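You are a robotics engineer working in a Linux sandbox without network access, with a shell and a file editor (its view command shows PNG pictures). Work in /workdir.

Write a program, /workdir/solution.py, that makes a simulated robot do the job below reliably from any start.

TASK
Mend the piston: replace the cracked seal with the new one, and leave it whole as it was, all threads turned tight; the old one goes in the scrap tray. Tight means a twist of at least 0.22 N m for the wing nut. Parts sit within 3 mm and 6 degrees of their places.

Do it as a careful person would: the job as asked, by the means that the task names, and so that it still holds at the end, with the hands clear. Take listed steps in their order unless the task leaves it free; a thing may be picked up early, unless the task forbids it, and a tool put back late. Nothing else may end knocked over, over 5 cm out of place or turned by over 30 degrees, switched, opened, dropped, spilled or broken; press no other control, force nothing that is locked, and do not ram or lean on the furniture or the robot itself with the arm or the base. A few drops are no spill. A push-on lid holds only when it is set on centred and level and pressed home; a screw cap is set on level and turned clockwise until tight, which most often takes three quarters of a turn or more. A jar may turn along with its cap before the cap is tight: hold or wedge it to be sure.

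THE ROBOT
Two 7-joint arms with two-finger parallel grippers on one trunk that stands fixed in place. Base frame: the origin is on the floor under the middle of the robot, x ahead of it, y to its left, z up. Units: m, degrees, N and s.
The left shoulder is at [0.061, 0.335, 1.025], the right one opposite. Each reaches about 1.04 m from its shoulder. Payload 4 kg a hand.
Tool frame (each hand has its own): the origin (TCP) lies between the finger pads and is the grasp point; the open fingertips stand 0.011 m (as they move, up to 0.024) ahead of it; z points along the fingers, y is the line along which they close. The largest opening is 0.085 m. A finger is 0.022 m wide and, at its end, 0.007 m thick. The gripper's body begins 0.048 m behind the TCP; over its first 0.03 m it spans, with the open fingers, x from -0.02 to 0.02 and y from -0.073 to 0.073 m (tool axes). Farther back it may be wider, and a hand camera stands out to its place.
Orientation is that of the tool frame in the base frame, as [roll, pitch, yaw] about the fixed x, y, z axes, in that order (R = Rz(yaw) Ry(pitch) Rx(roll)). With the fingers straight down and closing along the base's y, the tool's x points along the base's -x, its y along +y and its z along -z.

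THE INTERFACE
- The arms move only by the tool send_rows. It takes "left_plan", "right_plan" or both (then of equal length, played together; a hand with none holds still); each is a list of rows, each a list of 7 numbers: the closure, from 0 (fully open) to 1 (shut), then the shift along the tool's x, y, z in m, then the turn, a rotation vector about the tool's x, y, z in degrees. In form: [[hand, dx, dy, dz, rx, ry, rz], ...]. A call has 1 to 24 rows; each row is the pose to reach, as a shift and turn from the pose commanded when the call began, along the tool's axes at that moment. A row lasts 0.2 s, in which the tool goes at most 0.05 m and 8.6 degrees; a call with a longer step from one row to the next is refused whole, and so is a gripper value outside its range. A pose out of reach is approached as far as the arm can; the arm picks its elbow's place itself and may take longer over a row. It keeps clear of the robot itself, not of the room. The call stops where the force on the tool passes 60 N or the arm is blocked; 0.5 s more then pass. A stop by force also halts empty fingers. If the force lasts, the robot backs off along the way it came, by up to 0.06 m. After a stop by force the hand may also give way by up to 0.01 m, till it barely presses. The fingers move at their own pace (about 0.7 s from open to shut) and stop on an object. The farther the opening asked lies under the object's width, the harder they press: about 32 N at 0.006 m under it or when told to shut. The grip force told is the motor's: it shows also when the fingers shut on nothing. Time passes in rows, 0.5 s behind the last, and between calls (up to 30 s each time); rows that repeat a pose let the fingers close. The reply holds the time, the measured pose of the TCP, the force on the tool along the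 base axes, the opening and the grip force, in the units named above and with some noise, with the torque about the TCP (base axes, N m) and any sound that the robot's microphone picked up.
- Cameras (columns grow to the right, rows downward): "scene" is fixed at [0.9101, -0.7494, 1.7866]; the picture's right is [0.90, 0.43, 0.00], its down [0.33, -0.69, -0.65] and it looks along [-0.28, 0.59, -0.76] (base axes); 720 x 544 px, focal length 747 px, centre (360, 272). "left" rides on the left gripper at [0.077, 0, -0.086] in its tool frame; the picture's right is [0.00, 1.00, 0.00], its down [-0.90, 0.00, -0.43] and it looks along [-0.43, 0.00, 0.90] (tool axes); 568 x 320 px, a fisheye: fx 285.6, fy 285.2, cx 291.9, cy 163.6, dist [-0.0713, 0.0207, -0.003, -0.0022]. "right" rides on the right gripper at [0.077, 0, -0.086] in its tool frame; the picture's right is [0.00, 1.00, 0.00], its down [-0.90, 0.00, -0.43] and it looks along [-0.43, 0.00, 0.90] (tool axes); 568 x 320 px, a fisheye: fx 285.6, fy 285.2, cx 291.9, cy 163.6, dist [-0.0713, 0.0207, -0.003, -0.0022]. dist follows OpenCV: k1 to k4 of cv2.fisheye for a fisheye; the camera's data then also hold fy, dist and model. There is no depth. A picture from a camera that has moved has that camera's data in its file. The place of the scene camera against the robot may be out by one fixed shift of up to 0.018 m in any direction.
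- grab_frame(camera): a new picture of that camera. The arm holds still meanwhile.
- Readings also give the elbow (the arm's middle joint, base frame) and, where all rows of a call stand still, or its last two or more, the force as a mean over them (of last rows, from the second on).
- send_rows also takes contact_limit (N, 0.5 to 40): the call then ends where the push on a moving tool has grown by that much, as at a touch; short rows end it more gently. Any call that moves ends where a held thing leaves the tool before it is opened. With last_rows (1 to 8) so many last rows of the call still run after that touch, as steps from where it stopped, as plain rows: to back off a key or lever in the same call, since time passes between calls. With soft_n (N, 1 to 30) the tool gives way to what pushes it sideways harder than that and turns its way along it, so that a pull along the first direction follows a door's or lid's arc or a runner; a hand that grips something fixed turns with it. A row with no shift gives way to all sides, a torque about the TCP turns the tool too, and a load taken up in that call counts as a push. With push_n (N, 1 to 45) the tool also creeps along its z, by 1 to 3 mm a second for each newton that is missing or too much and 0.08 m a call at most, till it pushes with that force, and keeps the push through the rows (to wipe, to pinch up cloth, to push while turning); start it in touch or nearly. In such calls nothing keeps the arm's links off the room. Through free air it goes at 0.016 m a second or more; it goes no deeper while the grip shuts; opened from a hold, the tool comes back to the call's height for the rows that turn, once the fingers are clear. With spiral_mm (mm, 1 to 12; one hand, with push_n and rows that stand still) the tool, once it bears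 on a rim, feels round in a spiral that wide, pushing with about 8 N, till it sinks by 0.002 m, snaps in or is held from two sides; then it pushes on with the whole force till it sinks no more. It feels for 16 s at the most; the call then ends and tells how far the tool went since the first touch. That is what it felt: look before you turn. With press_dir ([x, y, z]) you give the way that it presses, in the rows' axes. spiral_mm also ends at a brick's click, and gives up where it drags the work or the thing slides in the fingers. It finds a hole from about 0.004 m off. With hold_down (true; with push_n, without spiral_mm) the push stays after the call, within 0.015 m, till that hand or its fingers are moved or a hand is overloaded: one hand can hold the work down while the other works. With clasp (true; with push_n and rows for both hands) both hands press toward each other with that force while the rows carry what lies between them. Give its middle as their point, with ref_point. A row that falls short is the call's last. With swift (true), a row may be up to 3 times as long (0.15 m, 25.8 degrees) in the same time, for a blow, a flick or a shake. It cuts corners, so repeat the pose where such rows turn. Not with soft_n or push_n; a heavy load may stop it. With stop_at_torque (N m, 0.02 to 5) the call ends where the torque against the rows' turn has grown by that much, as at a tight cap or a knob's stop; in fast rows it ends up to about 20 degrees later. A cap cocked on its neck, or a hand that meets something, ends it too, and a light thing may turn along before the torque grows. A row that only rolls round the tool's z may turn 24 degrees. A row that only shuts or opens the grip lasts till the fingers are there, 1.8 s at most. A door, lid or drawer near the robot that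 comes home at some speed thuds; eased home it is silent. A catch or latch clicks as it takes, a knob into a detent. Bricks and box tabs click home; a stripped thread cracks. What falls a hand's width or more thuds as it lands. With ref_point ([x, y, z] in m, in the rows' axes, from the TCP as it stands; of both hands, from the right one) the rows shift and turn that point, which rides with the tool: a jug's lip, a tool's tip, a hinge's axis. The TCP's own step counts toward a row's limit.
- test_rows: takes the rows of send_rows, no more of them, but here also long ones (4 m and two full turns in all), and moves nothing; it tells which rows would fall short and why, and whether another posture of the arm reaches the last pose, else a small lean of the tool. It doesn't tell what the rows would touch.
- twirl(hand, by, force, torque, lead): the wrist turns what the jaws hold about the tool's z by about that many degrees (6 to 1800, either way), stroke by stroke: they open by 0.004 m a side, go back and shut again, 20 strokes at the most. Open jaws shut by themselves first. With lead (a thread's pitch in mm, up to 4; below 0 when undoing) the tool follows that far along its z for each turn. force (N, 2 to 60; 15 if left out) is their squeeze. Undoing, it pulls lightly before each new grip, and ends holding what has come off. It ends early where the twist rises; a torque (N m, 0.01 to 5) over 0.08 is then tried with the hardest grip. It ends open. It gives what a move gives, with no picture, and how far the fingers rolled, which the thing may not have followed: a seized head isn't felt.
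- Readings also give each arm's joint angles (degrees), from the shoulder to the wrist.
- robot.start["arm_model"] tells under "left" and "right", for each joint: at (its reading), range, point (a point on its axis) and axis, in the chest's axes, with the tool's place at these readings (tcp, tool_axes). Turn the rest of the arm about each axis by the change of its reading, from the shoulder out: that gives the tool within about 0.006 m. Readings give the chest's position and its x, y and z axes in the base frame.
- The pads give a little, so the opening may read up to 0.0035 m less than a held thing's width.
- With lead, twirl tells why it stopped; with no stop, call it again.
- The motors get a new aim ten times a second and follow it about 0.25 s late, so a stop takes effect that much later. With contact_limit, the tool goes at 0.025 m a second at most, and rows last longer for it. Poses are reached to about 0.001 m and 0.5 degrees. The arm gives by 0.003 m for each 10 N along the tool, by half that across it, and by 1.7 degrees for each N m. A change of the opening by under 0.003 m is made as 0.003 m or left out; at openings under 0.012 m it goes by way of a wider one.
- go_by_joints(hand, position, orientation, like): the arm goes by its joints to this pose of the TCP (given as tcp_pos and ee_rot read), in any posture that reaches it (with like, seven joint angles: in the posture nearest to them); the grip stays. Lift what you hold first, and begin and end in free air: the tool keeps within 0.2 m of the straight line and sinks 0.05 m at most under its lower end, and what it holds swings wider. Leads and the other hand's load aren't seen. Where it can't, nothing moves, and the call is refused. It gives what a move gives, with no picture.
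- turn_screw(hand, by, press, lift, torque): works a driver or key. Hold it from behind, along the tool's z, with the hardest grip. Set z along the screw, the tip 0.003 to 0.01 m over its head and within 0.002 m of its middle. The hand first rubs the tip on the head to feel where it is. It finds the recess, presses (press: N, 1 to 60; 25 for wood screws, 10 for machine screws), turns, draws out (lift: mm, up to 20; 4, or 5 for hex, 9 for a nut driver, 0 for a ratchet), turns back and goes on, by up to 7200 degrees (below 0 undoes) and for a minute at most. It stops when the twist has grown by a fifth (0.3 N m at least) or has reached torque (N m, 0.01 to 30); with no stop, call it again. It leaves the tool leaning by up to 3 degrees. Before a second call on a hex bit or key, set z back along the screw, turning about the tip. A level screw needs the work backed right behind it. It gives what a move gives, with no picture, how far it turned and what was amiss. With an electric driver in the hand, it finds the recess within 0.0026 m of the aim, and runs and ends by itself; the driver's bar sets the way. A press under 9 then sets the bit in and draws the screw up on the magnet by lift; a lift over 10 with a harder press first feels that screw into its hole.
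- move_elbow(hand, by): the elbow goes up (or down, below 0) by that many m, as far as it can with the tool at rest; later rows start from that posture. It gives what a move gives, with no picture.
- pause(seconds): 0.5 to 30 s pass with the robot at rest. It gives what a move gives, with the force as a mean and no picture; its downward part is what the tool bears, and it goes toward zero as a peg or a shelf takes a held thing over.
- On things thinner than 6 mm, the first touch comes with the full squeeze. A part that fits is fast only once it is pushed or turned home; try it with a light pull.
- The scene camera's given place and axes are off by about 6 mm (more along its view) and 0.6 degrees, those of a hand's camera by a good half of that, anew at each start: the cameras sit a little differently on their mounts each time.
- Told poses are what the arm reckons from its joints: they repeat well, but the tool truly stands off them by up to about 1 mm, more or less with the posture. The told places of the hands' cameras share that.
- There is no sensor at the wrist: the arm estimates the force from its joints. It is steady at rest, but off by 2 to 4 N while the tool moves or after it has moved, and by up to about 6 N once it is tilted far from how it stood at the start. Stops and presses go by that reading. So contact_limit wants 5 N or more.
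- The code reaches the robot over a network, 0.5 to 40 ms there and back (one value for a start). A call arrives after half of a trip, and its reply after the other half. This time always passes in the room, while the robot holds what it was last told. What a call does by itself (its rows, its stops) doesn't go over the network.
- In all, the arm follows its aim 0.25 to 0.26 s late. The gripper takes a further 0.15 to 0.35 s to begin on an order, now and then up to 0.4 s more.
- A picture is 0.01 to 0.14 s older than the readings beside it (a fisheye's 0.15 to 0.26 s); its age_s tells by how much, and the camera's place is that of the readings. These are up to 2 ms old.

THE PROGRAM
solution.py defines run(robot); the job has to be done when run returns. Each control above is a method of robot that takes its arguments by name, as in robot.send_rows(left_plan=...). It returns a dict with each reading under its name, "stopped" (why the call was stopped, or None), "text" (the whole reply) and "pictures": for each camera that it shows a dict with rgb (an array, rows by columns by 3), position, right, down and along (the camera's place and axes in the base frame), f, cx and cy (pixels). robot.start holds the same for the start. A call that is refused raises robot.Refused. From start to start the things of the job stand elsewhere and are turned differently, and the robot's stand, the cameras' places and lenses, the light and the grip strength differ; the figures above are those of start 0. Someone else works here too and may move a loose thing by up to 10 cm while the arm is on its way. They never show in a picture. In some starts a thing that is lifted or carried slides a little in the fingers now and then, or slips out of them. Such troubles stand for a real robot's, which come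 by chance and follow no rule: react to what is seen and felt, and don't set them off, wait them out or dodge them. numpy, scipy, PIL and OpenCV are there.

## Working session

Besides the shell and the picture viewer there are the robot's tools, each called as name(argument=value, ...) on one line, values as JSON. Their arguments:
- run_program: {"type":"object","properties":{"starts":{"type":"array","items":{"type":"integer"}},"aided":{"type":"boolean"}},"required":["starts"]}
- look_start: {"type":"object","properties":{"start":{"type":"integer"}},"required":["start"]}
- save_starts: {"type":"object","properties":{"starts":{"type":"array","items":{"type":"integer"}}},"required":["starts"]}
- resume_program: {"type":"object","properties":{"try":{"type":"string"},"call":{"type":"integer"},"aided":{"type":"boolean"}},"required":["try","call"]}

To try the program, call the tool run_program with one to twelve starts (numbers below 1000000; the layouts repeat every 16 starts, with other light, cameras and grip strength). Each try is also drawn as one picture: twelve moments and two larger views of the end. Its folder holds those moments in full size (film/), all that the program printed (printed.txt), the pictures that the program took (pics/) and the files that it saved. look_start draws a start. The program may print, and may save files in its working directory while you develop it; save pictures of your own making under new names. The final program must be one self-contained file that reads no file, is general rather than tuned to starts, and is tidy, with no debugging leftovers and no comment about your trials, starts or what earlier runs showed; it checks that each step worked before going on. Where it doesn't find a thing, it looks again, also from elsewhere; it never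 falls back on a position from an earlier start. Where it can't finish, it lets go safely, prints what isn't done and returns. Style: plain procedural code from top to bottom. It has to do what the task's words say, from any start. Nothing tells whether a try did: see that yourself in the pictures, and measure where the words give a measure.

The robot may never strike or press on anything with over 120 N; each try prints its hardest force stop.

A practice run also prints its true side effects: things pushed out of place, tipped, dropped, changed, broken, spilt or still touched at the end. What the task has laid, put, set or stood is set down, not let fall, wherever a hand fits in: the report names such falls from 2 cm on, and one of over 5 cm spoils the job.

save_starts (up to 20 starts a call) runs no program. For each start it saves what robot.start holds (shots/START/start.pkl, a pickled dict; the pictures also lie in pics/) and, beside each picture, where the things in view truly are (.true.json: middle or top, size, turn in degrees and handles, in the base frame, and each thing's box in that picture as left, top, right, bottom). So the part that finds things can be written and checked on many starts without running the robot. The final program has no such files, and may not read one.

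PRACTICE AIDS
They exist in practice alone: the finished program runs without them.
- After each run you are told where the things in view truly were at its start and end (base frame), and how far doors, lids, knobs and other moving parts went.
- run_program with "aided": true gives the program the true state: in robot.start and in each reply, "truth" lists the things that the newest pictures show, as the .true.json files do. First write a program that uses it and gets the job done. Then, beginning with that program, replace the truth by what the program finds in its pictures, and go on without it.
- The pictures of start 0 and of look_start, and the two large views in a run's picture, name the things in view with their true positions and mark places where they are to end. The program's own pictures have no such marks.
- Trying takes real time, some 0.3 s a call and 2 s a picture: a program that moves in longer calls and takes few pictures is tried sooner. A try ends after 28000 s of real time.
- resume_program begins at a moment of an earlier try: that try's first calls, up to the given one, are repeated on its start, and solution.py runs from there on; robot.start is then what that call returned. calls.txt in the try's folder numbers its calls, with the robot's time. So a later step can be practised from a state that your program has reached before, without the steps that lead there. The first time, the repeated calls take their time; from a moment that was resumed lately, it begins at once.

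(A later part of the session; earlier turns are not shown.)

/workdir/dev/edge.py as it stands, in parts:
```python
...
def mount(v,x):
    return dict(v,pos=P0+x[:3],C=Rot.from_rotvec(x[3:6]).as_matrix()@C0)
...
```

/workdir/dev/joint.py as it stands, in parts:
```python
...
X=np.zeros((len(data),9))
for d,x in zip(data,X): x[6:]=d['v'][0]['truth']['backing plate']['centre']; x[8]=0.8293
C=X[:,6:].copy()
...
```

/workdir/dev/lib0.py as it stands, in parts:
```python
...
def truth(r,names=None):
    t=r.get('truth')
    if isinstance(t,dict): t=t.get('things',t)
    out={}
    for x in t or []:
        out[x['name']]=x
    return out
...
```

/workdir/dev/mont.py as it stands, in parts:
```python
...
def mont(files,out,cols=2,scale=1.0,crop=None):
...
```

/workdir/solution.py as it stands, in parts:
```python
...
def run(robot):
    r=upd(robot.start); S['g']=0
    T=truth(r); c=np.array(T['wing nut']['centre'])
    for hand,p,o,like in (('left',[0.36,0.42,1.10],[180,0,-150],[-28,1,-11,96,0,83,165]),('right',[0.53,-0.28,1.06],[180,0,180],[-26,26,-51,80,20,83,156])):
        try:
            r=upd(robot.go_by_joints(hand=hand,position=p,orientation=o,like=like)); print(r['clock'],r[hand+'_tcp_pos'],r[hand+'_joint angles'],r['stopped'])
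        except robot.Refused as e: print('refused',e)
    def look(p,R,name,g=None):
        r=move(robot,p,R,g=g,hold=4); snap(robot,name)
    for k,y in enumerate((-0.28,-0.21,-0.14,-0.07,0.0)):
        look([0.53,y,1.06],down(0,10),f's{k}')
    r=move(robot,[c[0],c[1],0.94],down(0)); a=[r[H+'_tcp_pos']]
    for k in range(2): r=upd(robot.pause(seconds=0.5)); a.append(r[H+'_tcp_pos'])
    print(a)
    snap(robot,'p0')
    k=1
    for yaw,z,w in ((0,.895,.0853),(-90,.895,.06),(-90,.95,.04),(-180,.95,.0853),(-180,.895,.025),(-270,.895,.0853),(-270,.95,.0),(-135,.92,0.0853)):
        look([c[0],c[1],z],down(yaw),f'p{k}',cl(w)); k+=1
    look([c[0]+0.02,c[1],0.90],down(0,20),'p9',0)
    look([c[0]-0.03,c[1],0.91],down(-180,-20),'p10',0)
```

View /workdir/w/a.png

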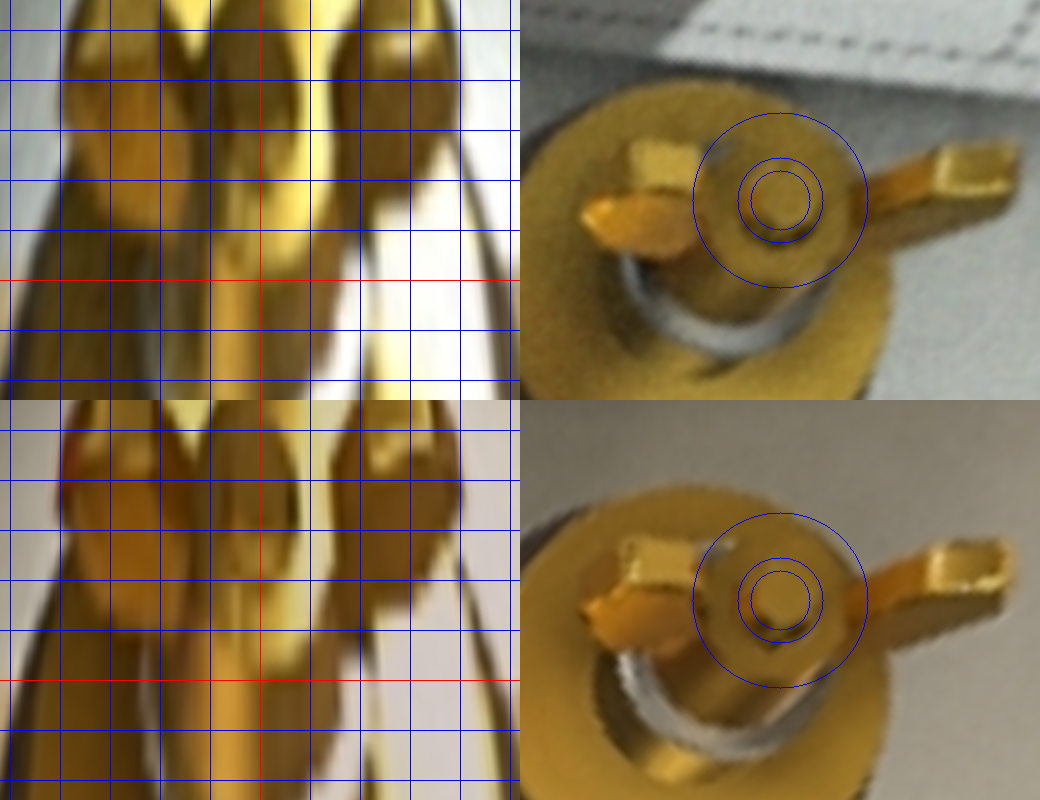

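```bash
cd /workdir; cat > dev/p1.py <<'EOF'
"""Replace the cracked seal of a well pump piston, working with the right hand.

The hand camera is calibrated on the finger pads, and every part is found by fitting its
edges in the pictures. The wing nut, the sleeve and the backing plate are set aside on
bare table, the seals are exchanged, and the stack is built up again and tightened.
Units are m, degrees and N. A part's place is the middle of its foot.
"""
from types import SimpleNamespace

import cv2
import numpy as np
from scipy.optimize import least_squares
from scipy.spatial import cKDTree
from scipy.spatial.transform import Rotation

UP = np.array([0.0, 0.0, 1.0])

# ---------------------------------------------------------------- the hand

FULL_OPENING = 0.0853
CAMERA_PLACE = np.array([0.0772, 0.0, -0.086])
CAMERA_AXES = np.array([[0, 1, 0], [-0.9021, 0, -0.4315], [-0.4315, 0, 0.9021]]).T


def fingertip(opening):
    """How far the pads' ends stand ahead of the TCP: they swing forward as they shut."""
    return 0.0087 + np.sqrt(0.0571 ** 2 - (0.0375 - (FULL_OPENING - opening) / 2) ** 2) - 0.043


def turn(axis, degrees):
    return Rotation.from_euler(axis, degrees, degrees=True).as_matrix()


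def tool_axes(yaw, lean=0.0):
    """Fingers down, camera towards the robot at yaw 0; a lean lifts the camera's side."""
    return turn("z", yaw) @ turn("y", -lean) @ np.diag([-1.0, 1.0, -1.0])


# ---------------------------------------------------------------- the parts
# A shape lists points on edges, each with the edge's direction and with a direction
# from which it can be seen.

def ring(radius, height, count, lower_edge=False):
    angle = (np.arange(count) + 0.5) * 2 * np.pi / count
    out = np.stack([np.cos(angle), np.sin(angle), 0 * angle], 1)
    facing = out if lower_edge else np.tile(UP, (count, 1))
    return np.stack([radius * out + height * UP, np.cross(UP, out), facing], 1)


def line(start, end, count, facing):
    start, end = np.array(start, float), np.array(end, float)
    points = start + (end - start) * (np.arange(count)[:, None] + 0.5) / count
    along = (end - start) / np.linalg.norm(end - start)
    return np.stack([points, np.tile(along, (count, 1)), np.tile(facing, (count, 1))], 1)


def washer(radius, bore, height, count):
    return np.concatenate([ring(radius, height, count), ring(bore, height, count // 2),
                           ring(radius, 0, count // 2, lower_edge=True)])


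def wing_nut():
    ear = [(0.0085, 0.005), (0.013, 0.007), (0.019, 0.0135), (0.0205, 0.019),
           (0.018, 0.0228), (0.0118, 0.022), (0.0085, 0.0145)]
    edges = [washer(0.0083, 0.0043, 0.0135, 24)]
    for end in (-1, 1):
        for side in (-1, 1):
            for k in range(6):
                a, b = [(end * r, side * 0.0023, z) for r, z in ear[k:k + 2]]
                edges.append(line(a, b, 2, (0, side, 0) if k < 3 else UP))
        for r, z in ear[3:5]:
            edges.append(line((end * r, -0.0023, z), (end * r, 0.0023, z), 2, UP))
    return np.concatenate(edges)


def part(name, width, radius, height, seat, shape):
    """width: between the pads; radius: all round; seat: its foot over the seal's foot."""
    return SimpleNamespace(name=name, width=width, radius=radius, height=height, seat=seat,
                           shape=shape)


OLD_SEAL = part("cracked seal", 0.0585, 0.0295, 0.018, 0.0, washer(0.029, 0.0105, 0.018, 48))
NEW_SEAL = part("new seal", 0.0585, 0.0295, 0.018, 0.0, OLD_SEAL.shape)
PLATE = part("backing plate", 0.048, 0.024, 0.0093, 0.018, washer(0.0239, 0.0053, 0.0093, 48))
SLEEVE = part("spacer sleeve", 0.024, 0.012, 0.012, 0.0273, washer(0.0118, 0.0055, 0.012, 36))
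NUT = part("wing nut", 0.0168, 0.021, 0.023, 0.0393, wing_nut())

PISTON_SHAPE = np.concatenate([ring(0.0239, SLEEVE.seat, 40), ring(0.0295, 0, 32, lower_edge=True)])
STACK_HEIGHT = 0.082  # of the seal's foot over the table
STUD_TOP = 0.054      # over the seal's foot
PITCH = 0.00125
TRAY_SIDE, TRAY_RIM, TRAY_FLOOR = 0.12, 0.022, 0.004


# ---------------------------------------------------------------- pictures

def project(view, points):
    local = (points - view.place) @ view.axes
    radius = np.hypot(local[..., 0], local[..., 1]) + 1e-9
    angle = np.minimum(np.arctan2(radius, local[..., 2]), 1.4)
    scale = angle * np.polyval(view.lens, angle * angle) / radius
    return local[..., :2] * scale[..., None] * view.focal + view.middle


def rays(view, pixels):
    flat = (pixels - view.middle) / view.focal
    bent = np.linalg.norm(flat, axis=-1, keepdims=True) + 1e-9
    angle = bent
    for _ in range(8):
        angle = bent / np.polyval(view.lens, angle * angle)
    return np.concatenate([flat / bent * np.sin(angle), np.cos(angle)], -1) @ view.axes.T


def sample(image, pixels):
    flat = np.asarray(pixels, np.float32).reshape(-1, 2)
    grid = np.concatenate([flat, np.zeros((-len(flat) % 512, 2), np.float32)]).reshape(-1, 512, 2)
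    values = cv2.remap(image, grid, None, cv2.INTER_LINEAR).reshape(grid.size // 2, -1)
    return values[:len(flat)].reshape(pixels.shape[:-1] + image.shape[2:])


def corners(xs, ys, zs):
    return np.array([(x, y, z) for x in xs for y in ys for z in zs])


def blank_out(view, points):
    """Mark what lies behind the hull of these points as hidden."""
    hull = cv2.convexHull(project(view, points).round().astype(np.int32))
    cv2.fillConvexPoly(view.clear, hull, 0.0)


def make_view(picture, tcp, axes, opening, mount):
    """A picture with its camera's pose, its colour gradients and the mask of the hand."""
    rgb = picture["rgb"].astype(np.float32)
    smooth = cv2.GaussianBlur(rgb, (0, 0), 1.0)
    view = SimpleNamespace(
        rgb=rgb, smooth=smooth, tcp=tcp, tool=axes, opening=opening,
        slope_x=cv2.Sobel(smooth, -1, 1, 0) / 8, slope_y=cv2.Sobel(smooth, -1, 0, 1) / 8,
        focal=np.array([picture["f"], picture["fy"]]),
        middle=np.array([picture["cx"], picture["cy"]]),
        lens=np.r_[np.array(picture["dist"])[::-1], 1.0],
        clear=np.ones(rgb.shape[:2], np.float32))
    mount_camera(view, mount)
    gap, tip = opening / 2, fingertip(opening)
    for side in (-1, 1):
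        for box in (corners((-0.011, 0.012), (gap - 0.001, gap + 0.009), (tip + 0.001, tip - 0.04)),
                    corners((-0.008, 0.008), (gap + 0.004, gap + 0.017), (tip - 0.004, tip - 0.04)),
                    corners((-0.02, 0.02), (gap - 0.001, gap + 0.036), (tip - 0.036, tip - 0.07))):
            blank_out(view, tcp + box * (1, side, 1) @ axes.T)
    return view


def mount_camera(view, mount):
    """mount: the camera's shift and turn (radians) from its nominal pose on the hand."""
    view.place = view.tcp + view.tool @ (CAMERA_PLACE + mount[:3])
    view.axes = view.tool @ Rotation.from_rotvec(mount[3:]).as_matrix() @ CAMERA_AXES


def warmth(rgb):
    """Near 0 for steel and paper, over 0.1 for brass, wood and the new seal."""
    return (rgb[..., 0] - rgb[..., 2]) / (rgb.sum(-1) + 30)


def redness(rgb):
    return (rgb[..., 0] - 2 * rgb[..., 1] + rgb[..., 2]) / (rgb.sum(-1) + 30)


# ---------------------------------------------------------------- fitting edges

def edge_pixels(view, shape, places, axes):
    """Pixels and normals of a shape's edge points, and which of them face the camera."""
    points = places[..., None, :] + shape[:, 0] @ axes.T
    pixels = project(view, points)
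    along = project(view, points + 1e-4 * shape[:, 1] @ axes.T) - pixels
    normals = along[..., ::-1] * (1, -1) / (np.linalg.norm(along, axis=-1, keepdims=True) + 1e-9)
    return pixels, normals, ((view.place - points) * (shape[:, 2] @ axes.T)).sum(-1) > 0


def edge_score(views, shape, places, axes):
    """For each place, how well the pictures show the shape's edges there: 0 to 1."""
    scores = []
    for chunk in np.array_split(places, 1 + len(places) // 4000):
        total = seen = facing = 0
        for view in views:
            pixels, normals, faces = edge_pixels(view, shape, chunk, axes)
            nx, ny = normals[..., :1].astype(np.float32), normals[..., 1:].astype(np.float32)
            gx, gy = sample(view.slope_x, pixels), sample(view.slope_y, pixels)
            across, along = np.abs(gx * nx + gy * ny).sum(-1), np.abs(gx * ny - gy * nx).sum(-1)
            weight = faces * sample(view.clear, pixels)
            total = total + (weight * (across - along) / (across + along + 10)).sum(-1)
            seen, facing = seen + weight.sum(-1), facing + faces.sum(-1)
        scores.append(total / np.maximum(seen, 0.5 * facing))
    return np.concatenate(scores)


def nearest_edges(image, pixels, normals, reach):
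    """The sharpest edge within reach of each pixel along its normal, and a weight for it."""
    steps = np.arange(-reach - 1, reach + 1.01, 0.25)
    across = pixels[:, None] + normals[:, None] * steps[:, None]
    along = normals[:, None, ::-1] * (1, -1)
    profile = sum(sample(image, across + k * along) for k in (-1, 0, 1)) / 3
    slope = np.linalg.norm(profile[:, 6:] - profile[:, :-6], axis=2) / 1.5
    before, here, after, steps = slope[:, :-2], slope[:, 1:-1], slope[:, 2:], steps[4:-4]
    merit = ((here >= before) & (here > after)) * np.sqrt(here) * np.exp(-0.5 * (steps / reach) ** 2)
    best = np.arange(len(pixels)), merit.argmax(1)
    bend = np.minimum(before[best] - 2 * here[best] + after[best], -1e-6)
    offset = steps[best[1]] + 0.25 * np.clip(0.5 * (before[best] - after[best]) / bend, -1, 1)
    return pixels + normals * offset[:, None], np.minimum(here[best] / 15, 1) * (merit[best] > 0)


def refine(views, shape, place, axes, slack):
    """Fit a pose to the edges. slack: the doubt in x, y, z (m) and about them (degrees)."""
    def pose(x):
        change = x * slack
        return place + change[:3], Rotation.from_rotvec(change[3:], degrees=True).as_matrix() @ axes

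    def misfit(x):
        at, turned = pose(x)
        return np.concatenate([x * 0.5] + [
            ((project(view, at + shape[:, 0] @ turned.T) - edges) * normals).sum(1) * weight
            for view, edges, normals, weight in found])

    x = np.zeros(6)
    for reach in (3, 2, 1.5):
        found = []
        for view in views:
            pixels, normals, faces = edge_pixels(view, shape, *pose(x))
            edges, weight = nearest_edges(view.rgb, pixels, normals, reach)
            found.append((view, edges, normals, weight * faces * sample(view.clear, pixels)))
        x = least_squares(misfit, x, loss="cauchy", f_scale=reach / 3).x
    return pose(x)


def grid(middle, spans, step):
    ticks = [np.arange(-round(span / step), round(span / step) + 1) * step for span in spans]
    return middle + np.stack(np.meshgrid(*ticks, indexing="ij"), -1).reshape(-1, 3)


def best_pose(views, shape, places, turns):
    scores = np.array([edge_score(views, shape, places, axes) for axes in turns])
    i, j = np.unravel_index(scores.argmax(), scores.shape)
    return places[j], turns[i]


def calibrate_camera(views):
    """Find how the camera sits on the hand from the open pads in these views."""
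    gap, tip, half, thick = 0.042, fingertip(FULL_OPENING), 0.00965, 0.00746
    pads = np.concatenate([
        line(np.add(a, (0, gap, tip)) * (1, side, 1), np.add(b, (0, gap, tip)) * (1, side, 1), n, UP)
        for side in (-1, 1) for a, b, n in (
            ((half, 0.0005, 0), (half, thick - 0.0005, 0), 10),
            ((half - 0.001, 0, 0), (0.001 - half, 0, 0), 10),
            ((-half, 0, -0.002), (-half, 0, -0.034), 14),
            ((half, thick, -0.0005), (half, thick, -0.0065), 5))])
    picture = dict(rgb=np.mean([view.rgb for view in views], 0), f=views[0].focal[0],
                   fy=views[0].focal[1], cx=views[0].middle[0], cy=views[0].middle[1],
                   dist=views[0].lens[3::-1])
    view = make_view(picture, np.zeros(3), np.eye(3), FULL_OPENING, np.zeros(6))
    view.clear[:] = 1
    pads[:, 2] = view.place - pads[:, 0]
    shift, _ = best_pose([view], pads, grid(np.zeros(3), (0.013, 0.011, 0.014), 0.0008), [np.eye(3)])
    pads[:, 0] -= view.place
    at, turned = refine([view], pads, view.place + shift, np.eye(3), (0.004,) * 3 + (0.15,) * 3)
    score = edge_score([view], pads, at[None], turned)[0]
    return np.r_[turned.T @ (view.place - at), Rotation.from_matrix(turned.T).as_rotvec()], score
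EOF
cat > dev/ld.py <<'EOF'
import pickle, numpy as np, cv2
from scipy.spatial.transform import Rotation as Rot
def loader(M):
    def load(f,mount=np.zeros(6)):
        r=pickle.load(open(f,'rb')); a=r['arm']
        v=M.make_view(r['pictures']['right'],np.array(a['right_tcp_pos']),Rot.from_euler('xyz',a['right_ee_rot'],degrees=True).as_matrix(),a['right_width'],mount)
        v.truth={x['name']:x for x in r.get('truth',[])}; return v
    return load
def foot(t): return np.array([*t['centre'][:2],t['foot_top_z'][0]])
def zoom(v,box,s,pts=(),gamma=1):
    x0,y0,x1,y1=box; big=cv2.copyMakeBorder(v.rgb.astype(np.uint8),200,200,200,200,cv2.BORDER_CONSTANT)
    im=cv2.resize(big[y0+200:y1+200,x0+200:x1+200],None,fx=s,fy=s,interpolation=cv2.INTER_CUBIC)
    if gamma!=1: im=(255*(im/255.)**gamma).astype(np.uint8)
    cols=[(255,0,0),(0,255,0),(0,128,255),(255,0,255),(0,255,255)]
    for k,p in enumerate(pts):
        for u in np.reshape(p,(-1,2)):
            cv2.circle(im,(int(round(((u[0]-x0+.5)*s-.5)*16)),int(round(((u[1]-y0+.5)*s-.5)*16))),14,cols[k%5],-1,cv2.LINE_AA,4)
    return im
def over(M,v,shape,place,axes,size=300,half=None):
    px,n,f=M.edge_pixels(v,shape,place,axes); c=px.mean(0).astype(int); h=half or int(np.abs(px-c).max()*1.3)+4
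    return cv2.resize(zoom(v,(c[0]-h,c[1]-h,c[0]+h,c[1]+h),size/2/h,[px[f]]),(size,size))
EOF
python3 - <<'EOF'
import sys,time; sys.path.insert(0,'dev')
import p1 as M; from ld import *; from mont import mont
load=loader(M); np.set_printoptions(precision=2,suppress=True,linewidth=170)
X=pickle.load(open('w/X.pkl','rb'))
for k,s in enumerate((21,30,24,25)):
    t=time.time(); m,sc=M.calibrate_camera([load(f'runs/013_start{s}/s{i}.pkl') for i in range(5)])
    print(s,m[:3]*1e3,np.degrees(m[3:]),round(sc,2),'joint',X[k,:3]*1e3,np.degrees(X[k,3:6]),round(time.time()-t,1))
    c=X[k,6:]-[0,0,M.SLEEVE.seat]
    print('   ',[tuple((1e3*(M.refine([load(f'runs/013_start{s}/p{j}.pkl',m)],M.PISTON_SHAPE[:40],c,np.eye(3),(.003,.003,0,0,0,0))[0]-c)[:2]).round(1).tolist()) for j in (0,1,2,3,4,6,8)],
      1e3*(M.refine([load(f'runs/013_start{s}/p{j}.pkl',m) for j in (1,2,8)],M.PISTON_SHAPE[:40],c,np.eye(3),(.003,.003,.003,0,0,0))[0]-c))
m,sc=M.calibrate_camera([load(f'runs/003_start0/a{i}.pkl') for i in range(6)]); print(m*1e3,sc); pickle.dump(m,open('w/m0.pkl','wb'))
ims=[]
for f,P in (('007_start0/nut_table',M.NUT),('007_start0/sleeve_table',M.SLEEVE),('007_start0/plate_table',M.PLATE),('010_start0/pre_seal',M.NEW_SEAL),('007_start0/seal_on',M.OLD_SEAL),('007_start0/n_held',M.NUT),('007_start0/sleeve_held',M.SLEEVE),('007_start0/plate_held',M.PLATE),('010_start0/held_seal',M.NEW_SEAL),('008_start0/old_held',M.OLD_SEAL)):
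    v=load(f'runs/{f}.pkl',m); t=v.truth[P.name]; c=foot(t); A=M.turn('z',t['yaw'])
    if 'held' in f: v.clear[:]=1
    p,A=M.best_pose([v],P.shape,M.grid(c,(.008,.008,0),.0007),[A]); p,A=M.refine([v],P.shape,p,A,(.003,.003,.003,0,0,5))
    print(f,1e3*(p-c),M.edge_score([v],P.shape,p[None],A)); ims.append(over(M,v,P.shape,p,A))
mont(ims,'w/a.png',5,1)
EOF
```

```text
21 [ 3.94 -0.47 -6.21] [-0.28 -0.04  0.03] 0.73 joint [ 4.27 -1.05 -5.59] [-0.47 -0.34 -0.16] 1.2
    [(-0.7, -0.1), (-0.4, -0.0), (-0.3, 0.4), (-0.5, 0.4), (1.0, 0.4), (0.1, -0.1), (0.1, 0.8)] [-0.19  0.14 -0.8 ]
30 [-4.71  0.8  -2.32] [ 0.03 -0.07 -0.06] 0.74 joint [-4.9   0.44 -2.01] [-0.12 -0.11 -0.16] 1.1
    [(-0.4, -0.2), (-0.3, -0.2), (-0.1, 0.3), (-0.5, -0.4), (0.2, 0.3), (0.0, 0.2), (-0.1, 0.6)] [-0.14  0.06 -0.58]
24 [-2.16 -0.62  3.6 ] [-0.02 -0.06 -0.  ] 0.71 joint [-2.43 -0.99  3.9 ] [-0.16  0.01 -0.14] 1.1
    [(0.0, -0.3), (0.2, -0.2), (-0.0, -0.0), (-0.2, -0.4), (0.1, 0.4), (0.0, -0.1), (-0.4, 0.1)] [-0.12  0.09  0.51]
25 [-0.22 -1.87 -8.99] [-0.02 -0.07  0.15] 0.72 joint [-0.46 -1.71 -8.77] [ 0.01 -0.03  0.21] 1.0
    [(-0.1, 0.1), (0.0, 0.2), (0.3, 0.1), (0.1, 0.1), (0.4, 0.1), (-0.0, 0.2), (-0.3, 0.0)] [-0.03  0.15  0.25]
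[-3.41 -0.18  7.7  -4.67 -0.08 -1.53] 0.776337158985627
007_start0/nut_table [ 2.43 -1.29 -7.65] [0.38]
007_start0/sleeve_table [ 2.3  -0.7  -4.08] [0.58]
007_start0/plate_table [-0.1  -0.08 -2.17] [0.58]
010_start0/pre_seal [1.23 4.09 3.08] [0.61]
007_start0/seal_on [ 2.87  1.02 -5.83] [0.51]
007_start0/n_held [ 0.35  1.15 -1.12] [0.27]
007_start0/sleeve_held [-0.13  2.01  1.74] [0.56]
007_start0/plate_held [ 1.08  0.33 -0.72] [0.5]
010_start0/held_seal [-8.65  1.33  5.89] [0.13]
008_start0/old_held [-1.75  3.42 -0.23] [0.34]
```

View /workdir/w/a.png

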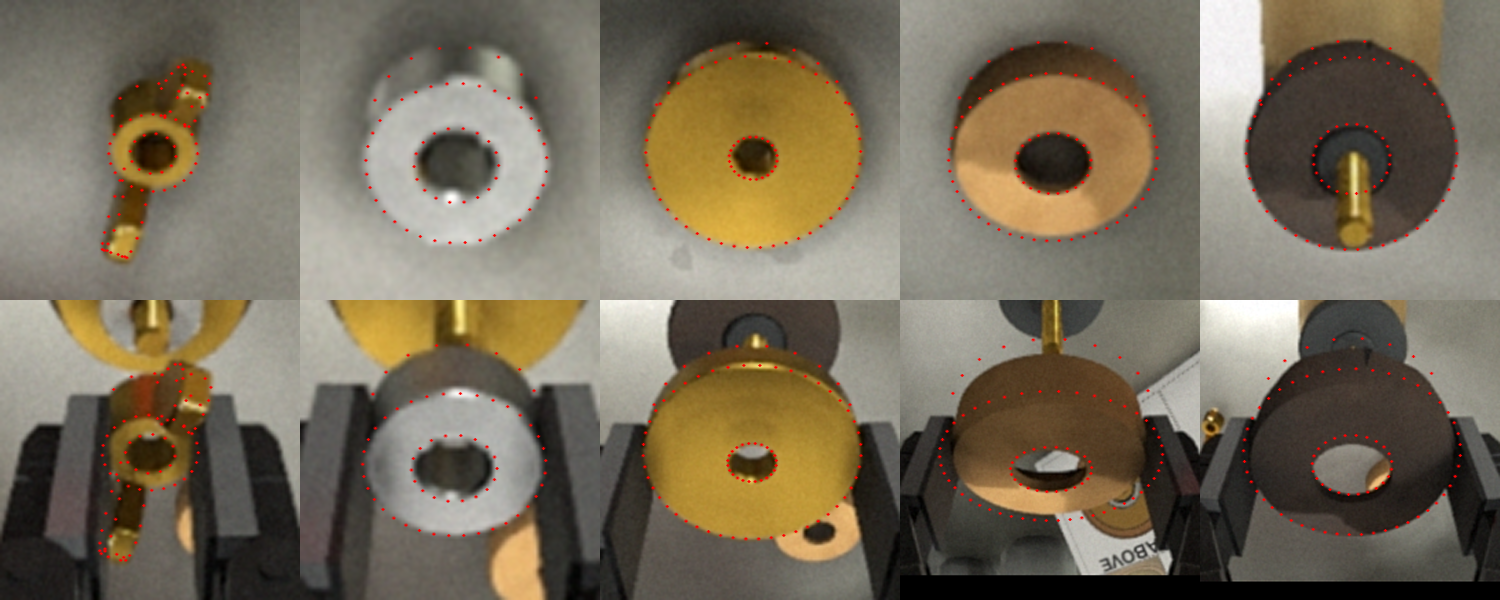

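```bash
cd /workdir; ls; ls dev; cat dev/p1.py
```

```text
dev
pics
runs
shots
solution.py
start0
w
edge.py
geo.py
joint.py
ld.py
lib0.py
mont.py
p1.py
vis0.py
"""Replace the cracked seal of a well pump piston, working with the right hand.

The hand camera is calibrated on the finger pads, and every part is found by fitting its
edges in the pictures. The wing nut, the sleeve and the backing plate are set aside on
bare table, the seals are exchanged, and the stack is built up again and tightened.
Units are m, degrees and N. A part's place is the middle of its foot.
"""
from types import SimpleNamespace

import cv2
import numpy as np
from scipy.optimize import least_squares
from scipy.spatial import cKDTree
from scipy.spatial.transform import Rotation

UP = np.array([0.0, 0.0, 1.0])

# ---------------------------------------------------------------- the hand

FULL_OPENING = 0.0853
CAMERA_PLACE = np.array([0.0772, 0.0, -0.086])
CAMERA_AXES = np.array([[0, 1, 0], [-0.9021, 0, -0.4315], [-0.4315, 0, 0.9021]]).T


def fingertip(opening):
    """How far the pads' ends stand ahead of the TCP: they swing forward as they shut."""
    return 0.0087 + np.sqrt(0.0571 ** 2 - (0.0375 - (FULL_OPENING - opening) / 2) ** 2) - 0.043


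def turn(axis, degrees):
    return Rotation.from_euler(axis, degrees, degrees=True).as_matrix()


def tool_axes(yaw, lean=0.0):
    """Fingers down, camera towards the robot at yaw 0; a lean lifts the camera's side."""
    return turn("z", yaw) @ turn("y", -lean) @ np.diag([-1.0, 1.0, -1.0])


# ---------------------------------------------------------------- the parts
# A shape lists points on edges, each with the edge's direction and with a direction
# from which it can be seen.

def ring(radius, height, count, lower_edge=False):
    angle = (np.arange(count) + 0.5) * 2 * np.pi / count
    out = np.stack([np.cos(angle), np.sin(angle), 0 * angle], 1)
    facing = out if lower_edge else np.tile(UP, (count, 1))
    return np.stack([radius * out + height * UP, np.cross(UP, out), facing], 1)


def line(start, end, count, facing):
    start, end = np.array(start, float), np.array(end, float)
    points = start + (end - start) * (np.arange(count)[:, None] + 0.5) / count
    along = (end - start) / np.linalg.norm(end - start)
    return np.stack([points, np.tile(along, (count, 1)), np.tile(facing, (count, 1))], 1)


def washer(radius, bore, height, count):
    return np.concatenate([ring(radius, height, count), ring(bore, height, count // 2),
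                           ring(radius, 0, count // 2, lower_edge=True)])


def wing_nut():
    ear = [(0.0085, 0.005), (0.013, 0.007), (0.019, 0.0135), (0.0205, 0.019),
           (0.018, 0.0228), (0.0118, 0.022), (0.0085, 0.0145)]
    edges = [washer(0.0083, 0.0043, 0.0135, 24)]
    for end in (-1, 1):
        for side in (-1, 1):
            for k in range(6):
                a, b = [(end * r, side * 0.0023, z) for r, z in ear[k:k + 2]]
                edges.append(line(a, b, 2, (0, side, 0) if k < 3 else UP))
        for r, z in ear[3:5]:
            edges.append(line((end * r, -0.0023, z), (end * r, 0.0023, z), 2, UP))
    return np.concatenate(edges)


def part(name, width, radius, height, seat, shape):
    """width: between the pads; radius: all round; seat: its foot over the seal's foot."""
    return SimpleNamespace(name=name, width=width, radius=radius, height=height, seat=seat,
                           shape=shape)


OLD_SEAL = part("cracked seal", 0.0585, 0.0295, 0.018, 0.0, washer(0.029, 0.0105, 0.018, 48))
NEW_SEAL = part("new seal", 0.0585, 0.0295, 0.018, 0.0, OLD_SEAL.shape)
PLATE = part("backing plate", 0.048, 0.024, 0.0093, 0.018, washer(0.0239, 0.0053, 0.0093, 48))
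SLEEVE = part("spacer sleeve", 0.024, 0.012, 0.012, 0.0273, washer(0.0118, 0.0055, 0.012, 36))
NUT = part("wing nut", 0.0168, 0.021, 0.023, 0.0393, wing_nut())

PISTON_SHAPE = np.concatenate([ring(0.0239, SLEEVE.seat, 40), ring(0.0295, 0, 32, lower_edge=True)])
STACK_HEIGHT = 0.082  # of the seal's foot over the table
STUD_TOP = 0.054      # over the seal's foot
PITCH = 0.00125
TRAY_SIDE, TRAY_RIM, TRAY_FLOOR = 0.12, 0.022, 0.004


# ---------------------------------------------------------------- pictures

def project(view, points):
    local = (points - view.place) @ view.axes
    radius = np.hypot(local[..., 0], local[..., 1]) + 1e-9
    angle = np.minimum(np.arctan2(radius, local[..., 2]), 1.4)
    scale = angle * np.polyval(view.lens, angle * angle) / radius
    return local[..., :2] * scale[..., None] * view.focal + view.middle


def rays(view, pixels):
    flat = (pixels - view.middle) / view.focal
    bent = np.linalg.norm(flat, axis=-1, keepdims=True) + 1e-9
    angle = bent
    for _ in range(8):
        angle = bent / np.polyval(view.lens, angle * angle)
    return np.concatenate([flat / bent * np.sin(angle), np.cos(angle)], -1) @ view.axes.T


def sample(image, pixels):
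    flat = np.asarray(pixels, np.float32).reshape(-1, 2)
    grid = np.concatenate([flat, np.zeros((-len(flat) % 512, 2), np.float32)]).reshape(-1, 512, 2)
    values = cv2.remap(image, grid, None, cv2.INTER_LINEAR).reshape(grid.size // 2, -1)
    return values[:len(flat)].reshape(pixels.shape[:-1] + image.shape[2:])


def corners(xs, ys, zs):
    return np.array([(x, y, z) for x in xs for y in ys for z in zs])


def blank_out(view, points):
    """Mark what lies behind the hull of these points as hidden."""
    hull = cv2.convexHull(project(view, points).round().astype(np.int32))
    cv2.fillConvexPoly(view.clear, hull, 0.0)


def make_view(picture, tcp, axes, opening, mount):
    """A picture with its camera's pose, its colour gradients and the mask of the hand."""
    rgb = picture["rgb"].astype(np.float32)
    smooth = cv2.GaussianBlur(rgb, (0, 0), 1.0)
    view = SimpleNamespace(
        rgb=rgb, smooth=smooth, tcp=tcp, tool=axes, opening=opening,
        slope_x=cv2.Sobel(smooth, -1, 1, 0) / 8, slope_y=cv2.Sobel(smooth, -1, 0, 1) / 8,
        focal=np.array([picture["f"], picture["fy"]]),
        middle=np.array([picture["cx"], picture["cy"]]),
        lens=np.r_[np.array(picture["dist"])[::-1], 1.0],
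        clear=np.ones(rgb.shape[:2], np.float32))
    mount_camera(view, mount)
    gap, tip = opening / 2, fingertip(opening)
    for side in (-1, 1):
        for box in (corners((-0.011, 0.012), (gap - 0.001, gap + 0.009), (tip + 0.001, tip - 0.04)),
                    corners((-0.008, 0.008), (gap + 0.004, gap + 0.017), (tip - 0.004, tip - 0.04)),
                    corners((-0.02, 0.02), (gap - 0.001, gap + 0.036), (tip - 0.036, tip - 0.07))):
            blank_out(view, tcp + box * (1, side, 1) @ axes.T)
    return view


def mount_camera(view, mount):
    """mount: the camera's shift and turn (radians) from its nominal pose on the hand."""
    view.place = view.tcp + view.tool @ (CAMERA_PLACE + mount[:3])
    view.axes = view.tool @ Rotation.from_rotvec(mount[3:]).as_matrix() @ CAMERA_AXES


def warmth(rgb):
    """Near 0 for steel and paper, over 0.1 for brass, wood and the new seal."""
    return (rgb[..., 0] - rgb[..., 2]) / (rgb.sum(-1) + 30)


def redness(rgb):
    return (rgb[..., 0] - 2 * rgb[..., 1] + rgb[..., 2]) / (rgb.sum(-1) + 30)


# ---------------------------------------------------------------- fitting edges

def edge_pixels(view, shape, places, axes):
    """Pixels and normals of a shape's edge points, and which of them face the camera."""
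    points = places[..., None, :] + shape[:, 0] @ axes.T
    pixels = project(view, points)
    along = project(view, points + 1e-4 * shape[:, 1] @ axes.T) - pixels
    normals = along[..., ::-1] * (1, -1) / (np.linalg.norm(along, axis=-1, keepdims=True) + 1e-9)
    return pixels, normals, ((view.place - points) * (shape[:, 2] @ axes.T)).sum(-1) > 0


def edge_score(views, shape, places, axes):
    """For each place, how well the pictures show the shape's edges there: 0 to 1."""
    scores = []
    for chunk in np.array_split(places, 1 + len(places) // 4000):
        total = seen = facing = 0
        for view in views:
            pixels, normals, faces = edge_pixels(view, shape, chunk, axes)
            nx, ny = normals[..., :1].astype(np.float32), normals[..., 1:].astype(np.float32)
            gx, gy = sample(view.slope_x, pixels), sample(view.slope_y, pixels)
            across, along = np.abs(gx * nx + gy * ny).sum(-1), np.abs(gx * ny - gy * nx).sum(-1)
            weight = faces * sample(view.clear, pixels)
            total = total + (weight * (across - along) / (across + along + 10)).sum(-1)
            seen, facing = seen + weight.sum(-1), facing + faces.sum(-1)
        scores.append(total / np.maximum(seen, 0.5 * facing))
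    return np.concatenate(scores)


def nearest_edges(image, pixels, normals, reach):
    """The sharpest edge within reach of each pixel along its normal, and a weight for it."""
    steps = np.arange(-reach - 1, reach + 1.01, 0.25)
    across = pixels[:, None] + normals[:, None] * steps[:, None]
    along = normals[:, None, ::-1] * (1, -1)
    profile = sum(sample(image, across + k * along) for k in (-1, 0, 1)) / 3
    slope = np.linalg.norm(profile[:, 6:] - profile[:, :-6], axis=2) / 1.5
    before, here, after, steps = slope[:, :-2], slope[:, 1:-1], slope[:, 2:], steps[4:-4]
    merit = ((here >= before) & (here > after)) * np.sqrt(here) * np.exp(-0.5 * (steps / reach) ** 2)
    best = np.arange(len(pixels)), merit.argmax(1)
    bend = np.minimum(before[best] - 2 * here[best] + after[best], -1e-6)
    offset = steps[best[1]] + 0.25 * np.clip(0.5 * (before[best] - after[best]) / bend, -1, 1)
    return pixels + normals * offset[:, None], np.minimum(here[best] / 15, 1) * (merit[best] > 0)


def refine(views, shape, place, axes, slack):
    """Fit a pose to the edges. slack: the doubt in x, y, z (m) and about them (degrees)."""
    def pose(x):
        change = x * slack
        return place + change[:3], Rotation.from_rotvec(change[3:], degrees=True).as_matrix() @ axes

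    def misfit(x):
        at, turned = pose(x)
        return np.concatenate([x * 0.5] + [
            ((project(view, at + shape[:, 0] @ turned.T) - edges) * normals).sum(1) * weight
            for view, edges, normals, weight in found])

    x = np.zeros(6)
    for reach in (3, 2, 1.5):
        found = []
        for view in views:
            pixels, normals, faces = edge_pixels(view, shape, *pose(x))
            edges, weight = nearest_edges(view.rgb, pixels, normals, reach)
            found.append((view, edges, normals, weight * faces * sample(view.clear, pixels)))
        x = least_squares(misfit, x, loss="cauchy", f_scale=reach / 3).x
    return pose(x)


def grid(middle, spans, step):
    ticks = [np.arange(-round(span / step), round(span / step) + 1) * step for span in spans]
    return middle + np.stack(np.meshgrid(*ticks, indexing="ij"), -1).reshape(-1, 3)


def best_pose(views, shape, places, turns):
    scores = np.array([edge_score(views, shape, places, axes) for axes in turns])
    i, j = np.unravel_index(scores.argmax(), scores.shape)
    return places[j], turns[i]


def calibrate_camera(views):
    """Find how the camera sits on the hand from the open pads in these views."""
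    gap, tip, half, thick = 0.042, fingertip(FULL_OPENING), 0.00965, 0.00746
    pads = np.concatenate([
        line(np.add(a, (0, gap, tip)) * (1, side, 1), np.add(b, (0, gap, tip)) * (1, side, 1), n, UP)
        for side in (-1, 1) for a, b, n in (
            ((half, 0.0005, 0), (half, thick - 0.0005, 0), 10),
            ((half - 0.001, 0, 0), (0.001 - half, 0, 0), 10),
            ((-half, 0, -0.002), (-half, 0, -0.034), 14),
            ((half, thick, -0.0005), (half, thick, -0.0065), 5))])
    picture = dict(rgb=np.mean([view.rgb for view in views], 0), f=views[0].focal[0],
                   fy=views[0].focal[1], cx=views[0].middle[0], cy=views[0].middle[1],
                   dist=views[0].lens[3::-1])
    view = make_view(picture, np.zeros(3), np.eye(3), FULL_OPENING, np.zeros(6))
    view.clear[:] = 1
    pads[:, 2] = view.place - pads[:, 0]
    shift, _ = best_pose([view], pads, grid(np.zeros(3), (0.013, 0.011, 0.014), 0.0008), [np.eye(3)])
    pads[:, 0] -= view.place
    at, turned = refine([view], pads, view.place + shift, np.eye(3), (0.004,) * 3 + (0.15,) * 3)
    score = edge_score([view], pads, at[None], turned)[0]
    return np.r_[turned.T @ (view.place - at), Rotation.from_matrix(turned.T).as_rotvec()], score
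```

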